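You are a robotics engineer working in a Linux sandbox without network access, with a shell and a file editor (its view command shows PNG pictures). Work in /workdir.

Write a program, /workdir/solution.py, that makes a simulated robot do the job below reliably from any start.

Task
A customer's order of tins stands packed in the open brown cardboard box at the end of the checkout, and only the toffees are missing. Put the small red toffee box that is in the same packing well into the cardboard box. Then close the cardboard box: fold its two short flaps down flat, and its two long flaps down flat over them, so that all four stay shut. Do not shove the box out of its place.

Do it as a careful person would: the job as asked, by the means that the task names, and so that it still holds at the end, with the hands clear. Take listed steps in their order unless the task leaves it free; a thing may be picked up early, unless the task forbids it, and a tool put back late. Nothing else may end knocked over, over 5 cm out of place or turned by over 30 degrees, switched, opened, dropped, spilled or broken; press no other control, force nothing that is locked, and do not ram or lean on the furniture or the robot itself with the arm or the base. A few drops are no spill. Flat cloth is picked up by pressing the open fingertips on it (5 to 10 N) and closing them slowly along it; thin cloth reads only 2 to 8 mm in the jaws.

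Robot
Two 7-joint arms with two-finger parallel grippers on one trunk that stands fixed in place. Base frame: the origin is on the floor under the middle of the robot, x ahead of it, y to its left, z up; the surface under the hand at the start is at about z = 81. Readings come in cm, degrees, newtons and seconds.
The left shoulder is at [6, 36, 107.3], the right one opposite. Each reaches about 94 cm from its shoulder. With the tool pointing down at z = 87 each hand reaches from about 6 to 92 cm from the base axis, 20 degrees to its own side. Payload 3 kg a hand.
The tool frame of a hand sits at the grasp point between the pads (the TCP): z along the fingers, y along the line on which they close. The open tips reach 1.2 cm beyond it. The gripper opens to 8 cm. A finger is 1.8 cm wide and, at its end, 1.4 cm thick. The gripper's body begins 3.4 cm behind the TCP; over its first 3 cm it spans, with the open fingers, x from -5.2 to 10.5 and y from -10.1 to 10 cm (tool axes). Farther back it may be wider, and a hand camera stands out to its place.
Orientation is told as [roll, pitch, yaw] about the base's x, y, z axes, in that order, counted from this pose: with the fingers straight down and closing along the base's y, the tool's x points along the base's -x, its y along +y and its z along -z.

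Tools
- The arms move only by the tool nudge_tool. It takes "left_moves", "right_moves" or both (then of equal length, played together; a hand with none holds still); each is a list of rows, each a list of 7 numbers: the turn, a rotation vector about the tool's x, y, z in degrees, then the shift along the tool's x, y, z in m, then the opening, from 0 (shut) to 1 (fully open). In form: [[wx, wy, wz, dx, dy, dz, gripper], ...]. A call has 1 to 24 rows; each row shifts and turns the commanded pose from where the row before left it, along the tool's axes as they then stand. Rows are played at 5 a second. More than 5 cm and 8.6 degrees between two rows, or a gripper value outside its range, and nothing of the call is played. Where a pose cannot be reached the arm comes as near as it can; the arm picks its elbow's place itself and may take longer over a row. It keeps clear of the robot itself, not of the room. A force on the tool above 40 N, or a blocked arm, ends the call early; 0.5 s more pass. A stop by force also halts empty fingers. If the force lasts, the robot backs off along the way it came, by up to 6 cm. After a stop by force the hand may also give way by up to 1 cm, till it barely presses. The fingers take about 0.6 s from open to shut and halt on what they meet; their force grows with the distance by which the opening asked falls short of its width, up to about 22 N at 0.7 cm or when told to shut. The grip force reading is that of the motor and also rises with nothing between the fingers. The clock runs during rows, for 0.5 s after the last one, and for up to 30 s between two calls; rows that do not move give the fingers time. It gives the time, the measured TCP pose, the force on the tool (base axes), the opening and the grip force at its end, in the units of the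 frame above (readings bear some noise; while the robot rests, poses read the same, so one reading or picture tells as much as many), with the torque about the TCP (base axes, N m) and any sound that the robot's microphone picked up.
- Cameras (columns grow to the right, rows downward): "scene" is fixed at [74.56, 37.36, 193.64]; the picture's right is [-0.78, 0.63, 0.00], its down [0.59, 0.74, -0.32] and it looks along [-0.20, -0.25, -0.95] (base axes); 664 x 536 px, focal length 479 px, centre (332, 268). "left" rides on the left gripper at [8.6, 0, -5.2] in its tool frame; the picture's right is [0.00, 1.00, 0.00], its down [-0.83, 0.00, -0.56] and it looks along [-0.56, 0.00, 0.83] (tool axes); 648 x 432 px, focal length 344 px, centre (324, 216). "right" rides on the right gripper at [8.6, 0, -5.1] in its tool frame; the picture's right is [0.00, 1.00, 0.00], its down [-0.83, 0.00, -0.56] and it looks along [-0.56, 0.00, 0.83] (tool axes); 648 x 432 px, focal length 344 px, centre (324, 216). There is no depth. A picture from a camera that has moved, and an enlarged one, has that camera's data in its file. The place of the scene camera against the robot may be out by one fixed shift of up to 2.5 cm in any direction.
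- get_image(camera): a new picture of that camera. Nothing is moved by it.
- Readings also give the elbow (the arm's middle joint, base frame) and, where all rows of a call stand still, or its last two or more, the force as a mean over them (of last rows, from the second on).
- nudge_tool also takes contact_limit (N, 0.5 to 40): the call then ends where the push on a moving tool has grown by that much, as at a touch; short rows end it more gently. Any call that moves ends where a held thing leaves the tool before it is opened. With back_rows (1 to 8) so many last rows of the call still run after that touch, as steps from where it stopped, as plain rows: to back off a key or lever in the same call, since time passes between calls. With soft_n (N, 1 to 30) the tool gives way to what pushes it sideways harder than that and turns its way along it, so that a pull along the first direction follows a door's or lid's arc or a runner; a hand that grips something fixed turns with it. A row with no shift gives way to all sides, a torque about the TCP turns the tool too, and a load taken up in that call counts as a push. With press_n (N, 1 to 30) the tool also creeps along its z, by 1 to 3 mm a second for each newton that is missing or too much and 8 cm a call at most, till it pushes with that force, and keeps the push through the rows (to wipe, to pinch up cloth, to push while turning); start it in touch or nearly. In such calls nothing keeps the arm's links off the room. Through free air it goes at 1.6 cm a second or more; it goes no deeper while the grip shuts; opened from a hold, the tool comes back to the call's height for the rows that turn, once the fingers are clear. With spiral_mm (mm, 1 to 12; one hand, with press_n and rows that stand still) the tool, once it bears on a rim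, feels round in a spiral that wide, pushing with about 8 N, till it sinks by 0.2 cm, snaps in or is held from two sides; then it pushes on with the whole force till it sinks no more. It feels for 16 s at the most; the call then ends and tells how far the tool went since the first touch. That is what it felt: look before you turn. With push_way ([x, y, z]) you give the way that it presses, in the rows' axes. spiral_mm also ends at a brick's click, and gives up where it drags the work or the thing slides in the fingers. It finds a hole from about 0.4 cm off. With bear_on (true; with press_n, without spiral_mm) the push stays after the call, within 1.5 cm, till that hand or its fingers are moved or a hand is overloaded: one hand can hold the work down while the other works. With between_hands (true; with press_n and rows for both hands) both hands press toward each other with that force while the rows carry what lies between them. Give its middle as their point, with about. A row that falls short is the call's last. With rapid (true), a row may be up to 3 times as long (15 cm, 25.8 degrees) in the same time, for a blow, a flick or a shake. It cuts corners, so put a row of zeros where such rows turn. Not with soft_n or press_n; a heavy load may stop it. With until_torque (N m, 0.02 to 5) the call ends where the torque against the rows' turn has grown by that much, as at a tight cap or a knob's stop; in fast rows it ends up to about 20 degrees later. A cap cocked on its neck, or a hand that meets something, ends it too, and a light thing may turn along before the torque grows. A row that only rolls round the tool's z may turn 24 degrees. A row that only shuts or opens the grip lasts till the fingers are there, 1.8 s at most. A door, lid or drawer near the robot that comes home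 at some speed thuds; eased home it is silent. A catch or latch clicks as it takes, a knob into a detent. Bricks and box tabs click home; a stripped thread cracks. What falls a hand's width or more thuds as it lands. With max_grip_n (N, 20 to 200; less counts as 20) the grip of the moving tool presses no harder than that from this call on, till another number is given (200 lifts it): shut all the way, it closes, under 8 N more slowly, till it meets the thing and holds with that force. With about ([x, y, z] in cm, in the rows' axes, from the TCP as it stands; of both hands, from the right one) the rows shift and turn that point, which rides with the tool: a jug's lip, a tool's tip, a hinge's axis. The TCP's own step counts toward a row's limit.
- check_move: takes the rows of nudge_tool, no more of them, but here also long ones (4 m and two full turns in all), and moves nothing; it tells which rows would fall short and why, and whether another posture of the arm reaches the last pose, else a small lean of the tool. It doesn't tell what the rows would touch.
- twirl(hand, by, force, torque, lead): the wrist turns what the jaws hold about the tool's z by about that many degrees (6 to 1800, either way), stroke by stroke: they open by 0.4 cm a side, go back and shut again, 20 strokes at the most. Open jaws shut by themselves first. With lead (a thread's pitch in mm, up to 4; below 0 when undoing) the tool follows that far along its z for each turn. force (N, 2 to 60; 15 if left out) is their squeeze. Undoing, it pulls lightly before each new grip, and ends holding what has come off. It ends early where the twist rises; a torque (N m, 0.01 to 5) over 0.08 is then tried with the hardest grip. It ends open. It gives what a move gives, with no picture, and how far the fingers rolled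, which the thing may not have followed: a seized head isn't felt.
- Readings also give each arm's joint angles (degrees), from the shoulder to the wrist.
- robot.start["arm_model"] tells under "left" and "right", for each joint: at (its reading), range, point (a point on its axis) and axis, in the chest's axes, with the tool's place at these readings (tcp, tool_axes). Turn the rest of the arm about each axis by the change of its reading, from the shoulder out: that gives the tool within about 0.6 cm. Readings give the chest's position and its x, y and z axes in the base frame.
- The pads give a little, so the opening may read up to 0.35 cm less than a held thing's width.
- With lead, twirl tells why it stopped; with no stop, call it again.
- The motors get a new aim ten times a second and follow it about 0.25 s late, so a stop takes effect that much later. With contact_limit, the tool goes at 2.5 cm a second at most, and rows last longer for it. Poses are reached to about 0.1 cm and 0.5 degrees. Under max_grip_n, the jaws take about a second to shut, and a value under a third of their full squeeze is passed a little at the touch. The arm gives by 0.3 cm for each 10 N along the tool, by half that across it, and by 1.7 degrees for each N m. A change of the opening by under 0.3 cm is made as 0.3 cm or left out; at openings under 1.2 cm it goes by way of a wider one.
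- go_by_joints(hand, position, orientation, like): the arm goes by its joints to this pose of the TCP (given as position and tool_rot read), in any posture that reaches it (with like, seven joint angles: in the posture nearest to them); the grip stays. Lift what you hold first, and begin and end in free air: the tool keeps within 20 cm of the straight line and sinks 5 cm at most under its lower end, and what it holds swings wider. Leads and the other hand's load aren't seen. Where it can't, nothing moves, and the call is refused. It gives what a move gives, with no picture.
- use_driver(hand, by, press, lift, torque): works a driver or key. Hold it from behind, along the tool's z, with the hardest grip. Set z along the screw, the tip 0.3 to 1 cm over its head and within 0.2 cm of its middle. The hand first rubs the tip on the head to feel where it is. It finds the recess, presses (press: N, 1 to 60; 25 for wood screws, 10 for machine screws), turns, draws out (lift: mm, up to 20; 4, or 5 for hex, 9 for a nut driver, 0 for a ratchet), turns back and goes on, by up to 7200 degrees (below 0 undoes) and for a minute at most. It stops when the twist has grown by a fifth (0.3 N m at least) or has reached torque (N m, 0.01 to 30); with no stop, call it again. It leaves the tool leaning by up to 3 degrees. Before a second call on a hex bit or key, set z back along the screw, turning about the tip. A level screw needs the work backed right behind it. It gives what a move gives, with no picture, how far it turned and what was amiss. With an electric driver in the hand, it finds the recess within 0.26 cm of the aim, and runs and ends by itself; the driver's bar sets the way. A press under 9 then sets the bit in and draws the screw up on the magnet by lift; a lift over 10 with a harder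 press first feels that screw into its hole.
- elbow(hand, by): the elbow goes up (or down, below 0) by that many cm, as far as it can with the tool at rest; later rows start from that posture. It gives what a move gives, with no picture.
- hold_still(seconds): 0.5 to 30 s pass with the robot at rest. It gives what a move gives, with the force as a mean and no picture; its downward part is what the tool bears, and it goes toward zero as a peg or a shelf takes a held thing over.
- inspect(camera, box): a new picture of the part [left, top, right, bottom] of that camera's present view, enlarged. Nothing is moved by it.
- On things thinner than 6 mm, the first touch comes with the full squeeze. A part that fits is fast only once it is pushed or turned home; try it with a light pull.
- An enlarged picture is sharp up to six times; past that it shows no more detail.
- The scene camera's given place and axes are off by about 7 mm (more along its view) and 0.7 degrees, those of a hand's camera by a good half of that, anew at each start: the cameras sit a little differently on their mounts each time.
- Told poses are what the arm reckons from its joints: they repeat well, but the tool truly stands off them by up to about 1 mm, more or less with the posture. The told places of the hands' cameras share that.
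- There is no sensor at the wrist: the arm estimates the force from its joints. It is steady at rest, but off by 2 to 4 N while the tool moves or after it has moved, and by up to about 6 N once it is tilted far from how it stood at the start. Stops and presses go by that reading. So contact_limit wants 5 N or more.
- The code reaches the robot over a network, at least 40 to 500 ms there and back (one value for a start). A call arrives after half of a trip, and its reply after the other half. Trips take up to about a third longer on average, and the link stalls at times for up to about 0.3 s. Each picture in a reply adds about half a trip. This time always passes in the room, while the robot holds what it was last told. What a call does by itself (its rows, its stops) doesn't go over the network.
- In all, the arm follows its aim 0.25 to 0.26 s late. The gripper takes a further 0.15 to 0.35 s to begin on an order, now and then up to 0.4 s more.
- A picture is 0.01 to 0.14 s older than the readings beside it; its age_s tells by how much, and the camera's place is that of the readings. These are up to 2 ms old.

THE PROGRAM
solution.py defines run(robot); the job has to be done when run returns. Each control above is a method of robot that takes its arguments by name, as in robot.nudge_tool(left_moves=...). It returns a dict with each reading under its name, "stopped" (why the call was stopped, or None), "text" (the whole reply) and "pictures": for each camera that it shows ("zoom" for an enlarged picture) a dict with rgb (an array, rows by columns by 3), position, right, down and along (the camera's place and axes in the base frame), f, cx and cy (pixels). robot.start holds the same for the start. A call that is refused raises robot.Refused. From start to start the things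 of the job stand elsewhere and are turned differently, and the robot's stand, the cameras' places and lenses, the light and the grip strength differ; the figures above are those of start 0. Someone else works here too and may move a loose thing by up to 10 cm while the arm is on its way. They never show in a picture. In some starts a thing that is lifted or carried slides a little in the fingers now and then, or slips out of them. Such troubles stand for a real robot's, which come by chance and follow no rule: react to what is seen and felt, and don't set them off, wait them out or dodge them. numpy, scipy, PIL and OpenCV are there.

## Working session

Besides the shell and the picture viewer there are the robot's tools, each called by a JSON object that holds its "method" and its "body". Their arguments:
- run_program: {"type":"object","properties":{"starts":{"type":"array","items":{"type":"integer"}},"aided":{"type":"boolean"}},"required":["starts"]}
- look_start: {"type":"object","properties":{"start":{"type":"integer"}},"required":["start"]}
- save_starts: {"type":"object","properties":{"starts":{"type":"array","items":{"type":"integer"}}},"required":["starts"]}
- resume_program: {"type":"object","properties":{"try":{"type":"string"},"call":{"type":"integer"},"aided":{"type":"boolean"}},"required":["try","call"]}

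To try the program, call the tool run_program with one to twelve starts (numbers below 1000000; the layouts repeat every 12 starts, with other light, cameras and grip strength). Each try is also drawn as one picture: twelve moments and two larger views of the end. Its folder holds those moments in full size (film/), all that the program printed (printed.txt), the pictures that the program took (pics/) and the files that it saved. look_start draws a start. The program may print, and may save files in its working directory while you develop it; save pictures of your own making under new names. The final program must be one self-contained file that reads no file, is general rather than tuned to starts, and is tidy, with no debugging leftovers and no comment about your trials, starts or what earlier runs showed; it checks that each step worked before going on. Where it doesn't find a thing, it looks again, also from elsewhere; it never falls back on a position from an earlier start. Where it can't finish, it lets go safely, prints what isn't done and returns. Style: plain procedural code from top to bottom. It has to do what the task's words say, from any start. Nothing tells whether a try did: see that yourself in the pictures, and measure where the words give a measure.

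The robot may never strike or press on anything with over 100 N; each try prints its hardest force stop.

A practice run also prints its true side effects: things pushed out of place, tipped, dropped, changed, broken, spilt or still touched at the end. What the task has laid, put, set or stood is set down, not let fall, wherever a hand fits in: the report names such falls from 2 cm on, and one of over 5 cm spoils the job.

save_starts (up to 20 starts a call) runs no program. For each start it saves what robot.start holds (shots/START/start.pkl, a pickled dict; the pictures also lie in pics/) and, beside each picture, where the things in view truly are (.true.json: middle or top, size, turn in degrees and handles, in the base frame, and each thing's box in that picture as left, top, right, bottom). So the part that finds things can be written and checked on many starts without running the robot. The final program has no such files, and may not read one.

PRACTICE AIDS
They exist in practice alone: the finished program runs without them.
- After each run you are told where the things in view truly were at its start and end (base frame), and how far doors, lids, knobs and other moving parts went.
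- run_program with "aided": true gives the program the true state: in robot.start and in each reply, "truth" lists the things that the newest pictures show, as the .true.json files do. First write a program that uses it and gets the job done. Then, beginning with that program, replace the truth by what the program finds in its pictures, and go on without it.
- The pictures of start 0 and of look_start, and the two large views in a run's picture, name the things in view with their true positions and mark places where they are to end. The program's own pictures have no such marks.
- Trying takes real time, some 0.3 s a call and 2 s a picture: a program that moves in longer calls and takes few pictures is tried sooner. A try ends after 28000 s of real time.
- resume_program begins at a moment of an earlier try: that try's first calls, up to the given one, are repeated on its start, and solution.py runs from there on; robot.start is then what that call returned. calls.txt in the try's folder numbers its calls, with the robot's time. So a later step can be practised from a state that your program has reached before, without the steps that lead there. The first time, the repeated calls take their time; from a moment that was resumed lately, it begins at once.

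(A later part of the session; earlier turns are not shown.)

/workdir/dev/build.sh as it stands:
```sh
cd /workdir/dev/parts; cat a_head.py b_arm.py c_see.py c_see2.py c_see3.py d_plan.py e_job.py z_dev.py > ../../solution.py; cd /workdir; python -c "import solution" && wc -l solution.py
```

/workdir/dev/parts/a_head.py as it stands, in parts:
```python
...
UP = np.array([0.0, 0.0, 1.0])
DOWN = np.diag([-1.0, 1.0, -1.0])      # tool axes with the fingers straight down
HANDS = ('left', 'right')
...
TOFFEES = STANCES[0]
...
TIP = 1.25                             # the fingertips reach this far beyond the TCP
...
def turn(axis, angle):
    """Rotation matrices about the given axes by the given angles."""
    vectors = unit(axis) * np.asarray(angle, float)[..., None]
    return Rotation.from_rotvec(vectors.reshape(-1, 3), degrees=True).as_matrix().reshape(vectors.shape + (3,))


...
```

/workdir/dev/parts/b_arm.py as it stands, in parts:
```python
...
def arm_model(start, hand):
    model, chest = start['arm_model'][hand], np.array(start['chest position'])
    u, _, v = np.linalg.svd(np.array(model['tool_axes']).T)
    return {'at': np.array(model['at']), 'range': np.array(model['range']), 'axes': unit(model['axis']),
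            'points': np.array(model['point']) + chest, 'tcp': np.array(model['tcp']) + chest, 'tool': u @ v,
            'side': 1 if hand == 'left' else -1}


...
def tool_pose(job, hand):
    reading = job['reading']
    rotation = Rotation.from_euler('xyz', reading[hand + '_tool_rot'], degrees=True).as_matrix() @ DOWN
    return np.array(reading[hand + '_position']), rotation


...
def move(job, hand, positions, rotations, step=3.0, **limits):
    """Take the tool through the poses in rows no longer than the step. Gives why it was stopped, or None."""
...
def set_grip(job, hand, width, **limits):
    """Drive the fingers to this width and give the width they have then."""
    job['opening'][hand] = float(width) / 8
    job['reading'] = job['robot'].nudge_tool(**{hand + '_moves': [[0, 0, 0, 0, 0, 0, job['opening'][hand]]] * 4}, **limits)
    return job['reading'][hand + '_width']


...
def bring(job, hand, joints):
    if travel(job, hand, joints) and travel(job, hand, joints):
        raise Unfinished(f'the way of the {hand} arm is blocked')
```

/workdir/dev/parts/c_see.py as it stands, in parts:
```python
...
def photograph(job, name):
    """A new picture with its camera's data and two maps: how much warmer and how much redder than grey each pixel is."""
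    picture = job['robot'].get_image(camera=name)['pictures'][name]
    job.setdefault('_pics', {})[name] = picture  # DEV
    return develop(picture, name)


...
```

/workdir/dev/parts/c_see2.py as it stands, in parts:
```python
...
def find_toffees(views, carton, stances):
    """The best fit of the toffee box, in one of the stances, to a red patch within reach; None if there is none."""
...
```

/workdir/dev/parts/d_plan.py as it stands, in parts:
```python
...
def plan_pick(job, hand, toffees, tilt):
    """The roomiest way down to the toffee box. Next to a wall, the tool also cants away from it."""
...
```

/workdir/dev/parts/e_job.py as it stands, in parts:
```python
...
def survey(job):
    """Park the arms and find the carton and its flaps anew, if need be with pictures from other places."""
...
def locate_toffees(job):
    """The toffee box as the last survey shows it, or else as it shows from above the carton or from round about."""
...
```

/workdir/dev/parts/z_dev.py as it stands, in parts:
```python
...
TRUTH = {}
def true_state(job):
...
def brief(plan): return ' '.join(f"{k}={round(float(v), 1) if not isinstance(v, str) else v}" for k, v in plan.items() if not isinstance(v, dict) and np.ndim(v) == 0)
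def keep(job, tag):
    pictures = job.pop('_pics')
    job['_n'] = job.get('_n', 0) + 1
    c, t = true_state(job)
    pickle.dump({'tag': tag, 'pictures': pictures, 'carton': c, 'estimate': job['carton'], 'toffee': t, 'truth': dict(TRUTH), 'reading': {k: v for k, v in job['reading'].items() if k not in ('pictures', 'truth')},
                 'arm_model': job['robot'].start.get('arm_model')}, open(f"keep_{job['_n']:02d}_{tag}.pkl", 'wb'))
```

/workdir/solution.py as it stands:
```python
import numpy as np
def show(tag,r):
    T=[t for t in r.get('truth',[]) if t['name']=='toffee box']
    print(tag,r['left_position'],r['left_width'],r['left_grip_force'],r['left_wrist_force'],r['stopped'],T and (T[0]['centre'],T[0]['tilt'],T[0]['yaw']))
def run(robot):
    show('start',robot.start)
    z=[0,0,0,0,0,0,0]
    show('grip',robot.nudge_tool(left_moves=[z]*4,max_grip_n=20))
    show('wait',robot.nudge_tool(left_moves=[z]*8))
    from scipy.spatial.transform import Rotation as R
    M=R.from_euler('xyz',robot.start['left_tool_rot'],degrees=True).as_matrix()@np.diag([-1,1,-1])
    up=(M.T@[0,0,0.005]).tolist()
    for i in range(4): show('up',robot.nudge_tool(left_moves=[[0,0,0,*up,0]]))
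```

View /workdir/runs/013_start49/film.png

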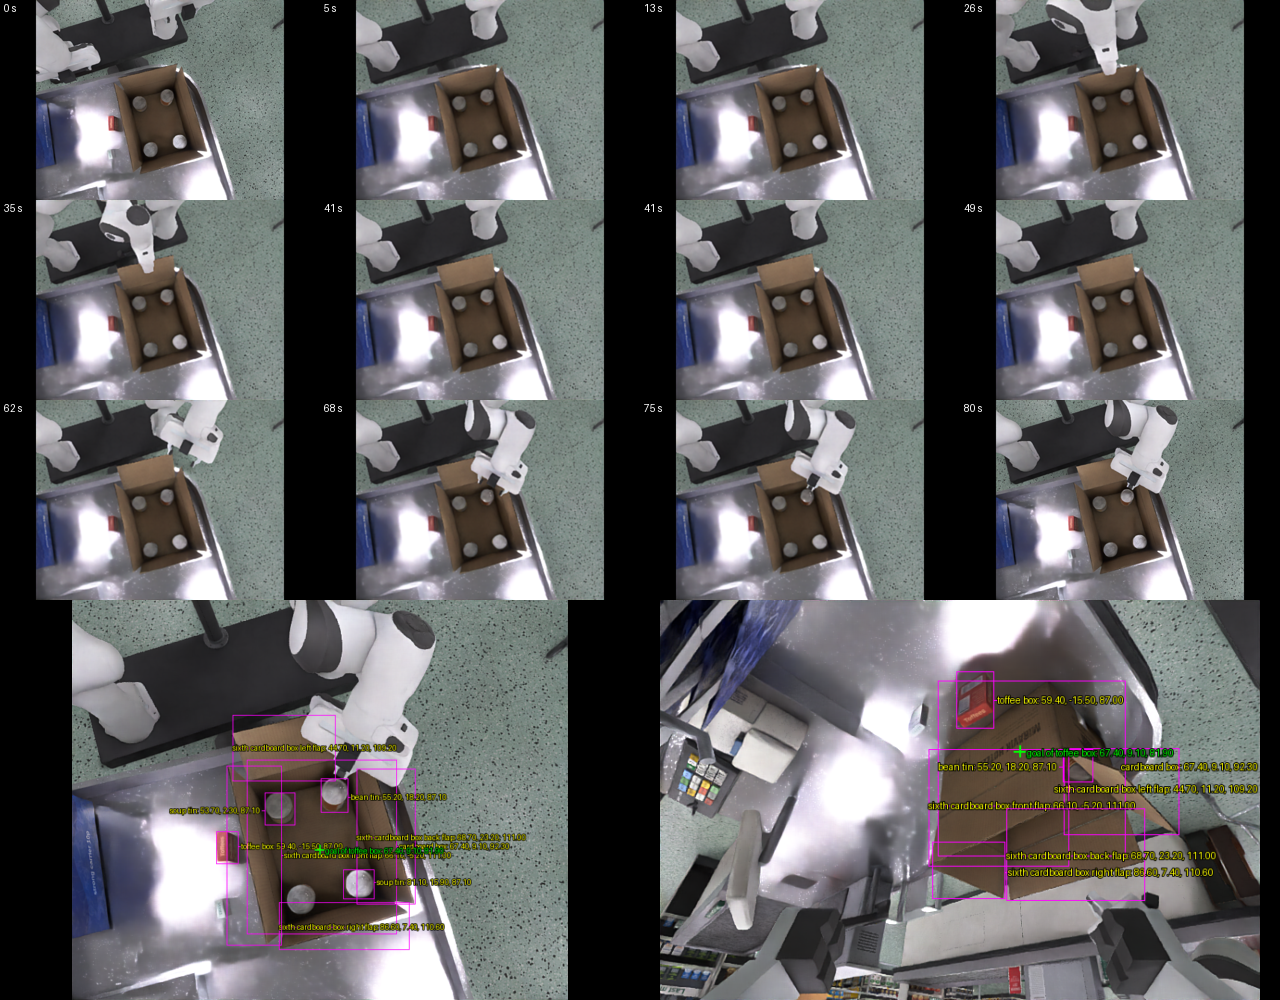

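```bash
cd /workdir; cat > dev/parts/x_grip.py <<'EOF'
def run(robot):
    print([k for k in robot.start])
    job = {'robot': robot, 'reading': robot.start, 'arms': {hand: arm_model(robot.start, hand) for hand in HANDS},
           'opening': {hand: 1.0 for hand in HANDS}, 'carton': np.array([67.2,9.3,-5.2,35.6,6,6.8,3.9]), 'tins': [], 'bags': [], 'held': None}
    toffees={'top':np.array([59.4,-15.7,93.]),'yaw':165.,'size':TOFFEES}
    hand='left'; plan=plan_pick(job,hand,toffees,18); print(brief(plan))
    P,R=plan['positions'],plan['rotations']
    bring(job,hand,plan['joints']); move(job,hand,P,R)
    def show(tag):
        r=job['reading']; T=true_state(job)[1]
        print(tag,r['t'],r['left_position'],r['left_width'],r['left_grip_force'],r['left_wrist_force'],r['stopped'],T['centre'],T['tilt'],T['yaw'])
    show('there')
    for kw in ({'max_grip_n':20},{'max_grip_n':200},{'max_grip_n':20}):
        set_grip(job,hand,0,**kw); show('grip %s'%kw)
        set_grip(job,hand,0); show(' wait')
        for i in range(1,4):
            move(job,hand,[P[-1]+0.4*i*UP],R[-1:]); show(' up')
        move(job,hand,P[-1:],R[-1:],step=0.3,contact_limit=6); show(' down')
        set_grip(job,hand,8); set_grip(job,hand,8); move(job,hand,P[-1:],R[-1:]); show('open')
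EOF
bash dev/build.sh; cat dev/parts/x_grip.py >> solution.py
```

```text
974 solution.py
```

{"method": "resume_program", "body": {"try": "012_start49", "call": 16, "aided": true}}

```text
start 49: the program ran to its end; ended at 95 s after 29 calls; force stops 0; side effects: toffee is still touched; picture: runs/014_start49/film.png
truly, at the start (base frame, cm): toffee box middle [59.4, -15.5, 87.0], turned 165.0 degrees; cardboard box middle [67.4, 9.1, 92.3], turned -5.0 degrees; sixth cardboard box right flap middle [86.6, 7.4, 110.6], turned to 5.0 degrees (shut -90.0, open 60.0); sixth cardboard box left flap middle [47.9, 10.9, 110.5], turned to 7.0 degrees (shut -90.0, open 60.0); sixth cardboard box front flap middle [66.1, -5.2, 111.0], turned to 6.0 degrees (shut -90.0, open 60.0); sixth cardboard box back flap middle [68.7, 23.2, 111.0], turned to 4.0 degrees (shut -90.0, open 60.0)
truly, at the end (base frame, cm): toffee box middle [59.4, -16.0, 87.0], turned 165.0 degrees; cardboard box middle [67.4, 9.1, 92.3], turned -5.0 degrees; sixth cardboard box right flap middle [86.6, 7.4, 110.6], turned to 5.0 degrees (shut -90.0, open 60.0); sixth cardboard box left flap middle [44.7, 11.2, 109.2], turned to 36.8 degrees (shut -90.0, open 60.0); sixth cardboard box front flap middle [66.1, -5.2, 111.0], turned to 6.0 degrees (shut -90.0, open 60.0); sixth cardboard box back flap middle [68.7, 23.2, 111.0], turned to 4.0 degrees (shut -90.0, open 60.0); mint box middle [74.7, -21.6, 85.0], turned -5.0 degrees; soup tin middle [53.7, 2.3, 87.1], turned -5.0 degrees; bean tin middle [79.6, 0.0, 87.1], turned -5.0 degrees; bean tin middle [55.2, 18.2, 87.1], turned -5.0 degrees; soup tin middle [81.1, 15.9, 87.1], turned -5.0 degrees; folded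 carrier middle [50.3, -52.7, 108.9], turned -5.0 degrees; folded carrier middle [50.2, -54.6, 108.9], turned -5.0 degrees; folded carrier middle [50.0, -56.5, 108.9], turned -5.0 degrees
truly, parts that move: sixth cardboard box right flap turns from -90 (shut) to 60 (open) degrees: 5 at the start, 5 to 5 on the way, 5 at the end; sixth cardboard box left flap turns from -90 (shut) to 60 (open) degrees: 7 at the start, 7 to 36.8 on the way, 36.8 at the end; sixth cardboard box front flap turns from -90 (shut) to 60 (open) degrees: 6 at the start, 6 to 6 on the way, 6 at the end; sixth cardboard box back flap turns from -90 (shut) to 60 (open) degrees: 4 at the start, 4 to 4 on the way, 4 at the end
orce', 'right_moment', 'right_width', 'right_grip_force', 'right_joint angles', 'right_elbow', 'chest position', 'chest axes', 'taken', 'truth', 'pictures', 'arm_model']
score=1.9 room=2.9 cant=-15.0 swivel=-60.0
there 52.6 [59.32, -15.76, 90.96] 7.99 0.1 [-1.3, 0.3, -0.6] None [59.4, -15.5, 87.0] 0 165.0
grip {'max_grip_n': 20} 55.9 [59.28, -15.81, 91.06] 3.36 16.5 [-1.7, -0.1, 1.9] None [59.5, -15.3, 87.2] 8 162.0
 wait 57.4 [59.28, -15.81, 91.06] 3.36 16.3 [-1.8, -0.2, 1.9] None [59.5, -15.3, 87.2] 8 162.0
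 up 58.3 [59.5, -15.63, 91.19] 3.22 12.9 [-1.0, -0.1, -1.9] None [59.8, -14.7, 87.3] 13 164.0
 up 59.2 [59.31, -15.75, 91.91] 3.19 17.7 [-2.2, 0.4, -2.4] None [59.6, -14.9, 88.0] 13 164.0
 up 60.1 [59.43, -15.69, 92.19] 3.19 18.0 [-2.5, 0.2, -2.4] None [59.7, -14.8, 88.2] 13 164.0
 down 61.6 [59.44, -15.75, 91.17] 3.17 17.5 [-0.9, 0.0, 1.9] None [59.8, -14.9, 87.2] 13 164.0
open 66.4 [59.39, -15.69, 90.95] 7.99 0.0 [-1.3, 0.1, 0.0] None [60.1, -13.6, 87.0] 1 164.0
grip {'max_grip_n': 200} 68.3 [59.41, -15.67, 90.93] 3.07 26.3 [-1.7, 0.1, 0.0] None [59.7, -14.8, 87.2] 13 164.0
 wait 69.8 [59.42, -15.67, 90.93] 3.07 26.0 [-1.5, 0.0, -0.1] None [59.7, -14.8, 87.2] 13 164.0
 up 71.4 [59.38, -15.72, 91.45] 3.07 26.1 [-2.3, -0.2, 2.1] None [59.8, -14.8, 87.2] 13 165.0
 up 72.3 [59.47, -15.67, 91.54] 3.07 26.2 [-0.8, 0.2, -2.2] None [59.8, -14.7, 87.3] 14 164.0
 up 73.3 [59.37, -15.66, 92.35] 3.07 26.4 [-1.7, 0.1, -3.7] None [59.8, -14.7, 88.1] 13 164.0
 down 75.2 [59.38, -15.8, 91.42] 3.05 26.0 [-1.5, -0.6, -0.2] stopped in row 5 (left hand): the force on the tool changed by as much as was asked; the commanded pose now lies on the row's line, as far along as the tool got [59.8, -14.8, 87.2] 14 165.0
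open 79.8 [59.43, -15.67, 91.03] 7.99 0.1 [-1.7, 0.2, 0.4] None [60.1, -13.5, 87.0] 2 165.0
grip {'max_grip_n': 20} 83.3 [59.41, -15.68, 91.05] 3.05 18.0 [-2.0, 0.1, 0.2] None [59.8, -14.7, 87.2] 14 165.0
 wait 84.8 [59.41, -15.69, 91.05] 3.05 18.3 [-2.0, 0.2, 0.3] None [59.8, -14.7, 87.2] 14 165.0
 up 85.7 [59.45, -15.65, 91.25] 3.05 17.8 [-1.6, -0.5, -1.7] None [59.7, -14.7, 87.4] 15 165.0
 up 87.3 [59.33, -15.72, 91.96] 3.05 17.6 [-1.6, 0.1, -2.4] None [59.7, -14.8, 88.1] 14 165.0
 up 88.3 [59.45, -15.76, 92.25] 3.05 18.0 [-2.0, -0.3, -2.9] None [59.8, -14.8, 88.4] 14 165.0
 down 90.0 [59.38, -15.7, 91.02] 3.05 17.4 [-1.1, 0.4, 0.0] None [59.7, -14.7, 87.2] 15 165.0
open 94.5 [59.38, -15.67, 90.98] 7.97 0.5 [-0.8, 0.4, -0.7] None [59.4, -16.0, 87.0] 28 165.0
```

```bash
cd /workdir; cat > dev/parts/x_flat.py <<'EOF'
def run(robot):
    job = {'robot': robot, 'reading': robot.start, 'arms': {hand: arm_model(robot.start, hand) for hand in HANDS},
           'opening': {hand: 1.0 for hand in HANDS}, 'carton': np.array([72.7,1,-4,53,5,6,4.]), 'tins': [], 'bags': [], 'held': None}
    hand='right'
    set_grip(job,hand,8)
    survey(job)
    toffees=locate_toffees(job); print(toffees, true_state(job)[1])
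    print({k:(v['centre'],v.get('size')) for k,v in TRUTH.items() if 'flap' not in k})
    def show(tag):
        r=job['reading']; T=true_state(job)[1]
        print(tag,r[hand+'_position'],r[hand+'_width'],r[hand+'_grip_force'],r[hand+'_wrist_force'],(r['stopped'] or '')[:30],T['centre'],T['tilt'],T['yaw'])
    plan=plan_pick(job,hand,toffees,0); print(brief(plan))
    P,R=plan['positions'],plan['rotations']
    bring(job,hand,plan['joints']); move(job,hand,P[:-4],R[:-4]); show('near')
    seen=find_toffees([photograph(job,hand)],job['carton'],[toffees['size']]); keep(job,'near'); print(seen)
    move(job,hand,P[-4:-2],R[-4:-2]); show('low')
    seen=find_toffees([photograph(job,hand)],job['carton'],[toffees['size']]); keep(job,'close'); print(seen)
EOF
bash dev/build.sh; cat dev/parts/x_flat.py >> solution.py
```

```text
974 solution.py
```

{"method": "resume_program", "body": {"try": "009_start45", "call": 22, "aided": true}}

```text
start 45: the program ran to its end; ended at 68 s after 10 calls; force stops 0; side effects: none; picture: runs/015_start45/film.png
truly, at the start (base frame, cm): toffee box middle [65.7, -21.2, 87.0], turned 109.0 degrees; cardboard box middle [72.7, 1.0, 92.3], turned -4.0 degrees; sixth cardboard box right flap middle [92.0, -0.3, 110.6], turned to 5.0 degrees (shut -90.0, open 60.0); sixth cardboard box left flap middle [53.2, 2.3, 110.5], turned to 7.0 degrees (shut -90.0, open 60.0); sixth cardboard box front flap middle [71.7, -13.4, 111.0], turned to 6.0 degrees (shut -90.0, open 60.0); sixth cardboard box back flap middle [73.7, 15.1, 111.0], turned to 4.0 degrees (shut -90.0, open 60.0)
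truly, at the end (base frame, cm): toffee box middle [57.5, -28.0, 82.6], turned 109.0 degrees; cardboard box middle [72.7, 1.0, 92.3], turned -4.0 degrees; sixth cardboard box right flap middle [92.0, -0.3, 110.6], turned to 5.0 degrees (shut -90.0, open 60.0); sixth cardboard box left flap middle [48.6, 2.6, 107.8], turned to 53.2 degrees (shut -90.0, open 60.0); sixth cardboard box front flap middle [71.7, -13.4, 111.0], turned to 6.0 degrees (shut -90.0, open 60.0); sixth cardboard box back flap middle [73.7, 15.1, 111.0], turned to 4.0 degrees (shut -90.0, open 60.0); soup tin middle [59.2, -6.1, 87.1], turned -4.0 degrees; mint box middle [80.7, -29.6, 85.0], turned -4.0 degrees; folded carrier middle [51.6, -56.1, 108.9], turned -4.0 degrees; folded carrier middle [51.5, -58.0, 108.9], turned -4.0 degrees; folded carrier middle [51.3, -59.9, 108.9], turned -4.0 degrees; bean tin middle [85.1, -7.9, 87.1], turned -4.0 degrees; folded carrier middle [51.2, -61.8, 108.9], turned -4.0 degrees; folded carrier middle [51.1, -63.7, 108.9], turned -4.0 degrees; bean tin middle [60.3, 9.9, 87.1], turned -4.0 degrees
truly, parts that move: sixth cardboard box right flap turns from -90 (shut) to 60 (open) degrees: 5 at the start, 5 to 5 on the way, 5 at the end; sixth cardboard box left flap turns from -90 (shut) to 60 (open) degrees: 7 at the start, 7 to 53.2 on the way, 53.2 at the end; sixth cardboard box front flap turns from -90 (shut) to 60 (open) degrees: 6 at the start, 6 to 6 on the way, 6 at the end; sixth cardboard box back flap turns from -90 (shut) to 60 (open) degrees: 4 at the start, 4 to 4 on the way, 4 at the end; lane eight printer lid turns from 0 (shut) to 105 (open) degrees: -0 at the start, -0 to -0 on the way, -0 at the end
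{'top': array([ 57.1, -28. ,  84.2]), 'yaw': np.float64(19.144351948722306), 'size': array([12. ,  8. ,  3.2]), 'match': np.float64(0.7251838149655093)} {'name': 'toffee box', 'centre': [57.5, -28.0, 82.6], 'size': [8.0, 3.2, 12.0], 'yaw': 109.0, 'tilt': 90, 'foot_top_z': [81.0, 84.2]}
{'toffee box': ([57.5, -28.0, 82.6], [8.0, 3.2, 12.0]), 'cardboard box': ([72.7, 1.0, 92.3], [37.8, 27.8, 22.7])}
score=3.3 room=6.0 cant=0.0 swivel=0.0
near [57.01, -30.02, 96.86] 7.96 0.0 [0.8, -0.7, 1.0]  [57.5, -28.0, 82.6] 90 109.0
{'top': array([ 58. , -27.8,  84.2]), 'yaw': np.float64(19.07729640507082), 'size': array([12. ,  8. ,  3.2]), 'match': np.float64(0.7359958382805597)}
low [56.9, -29.0, 89.41] 7.96 0.0 [-1.7, -1.7, -0.6]  [57.5, -28.0, 82.6] 90 109.0
{'top': array([ 58.1, -27.9,  84.2]), 'yaw': np.float64(17.62467919542957), 'size': array([12. ,  8. ,  3.2]), 'match': np.float64(0.7685263098882222)}
```

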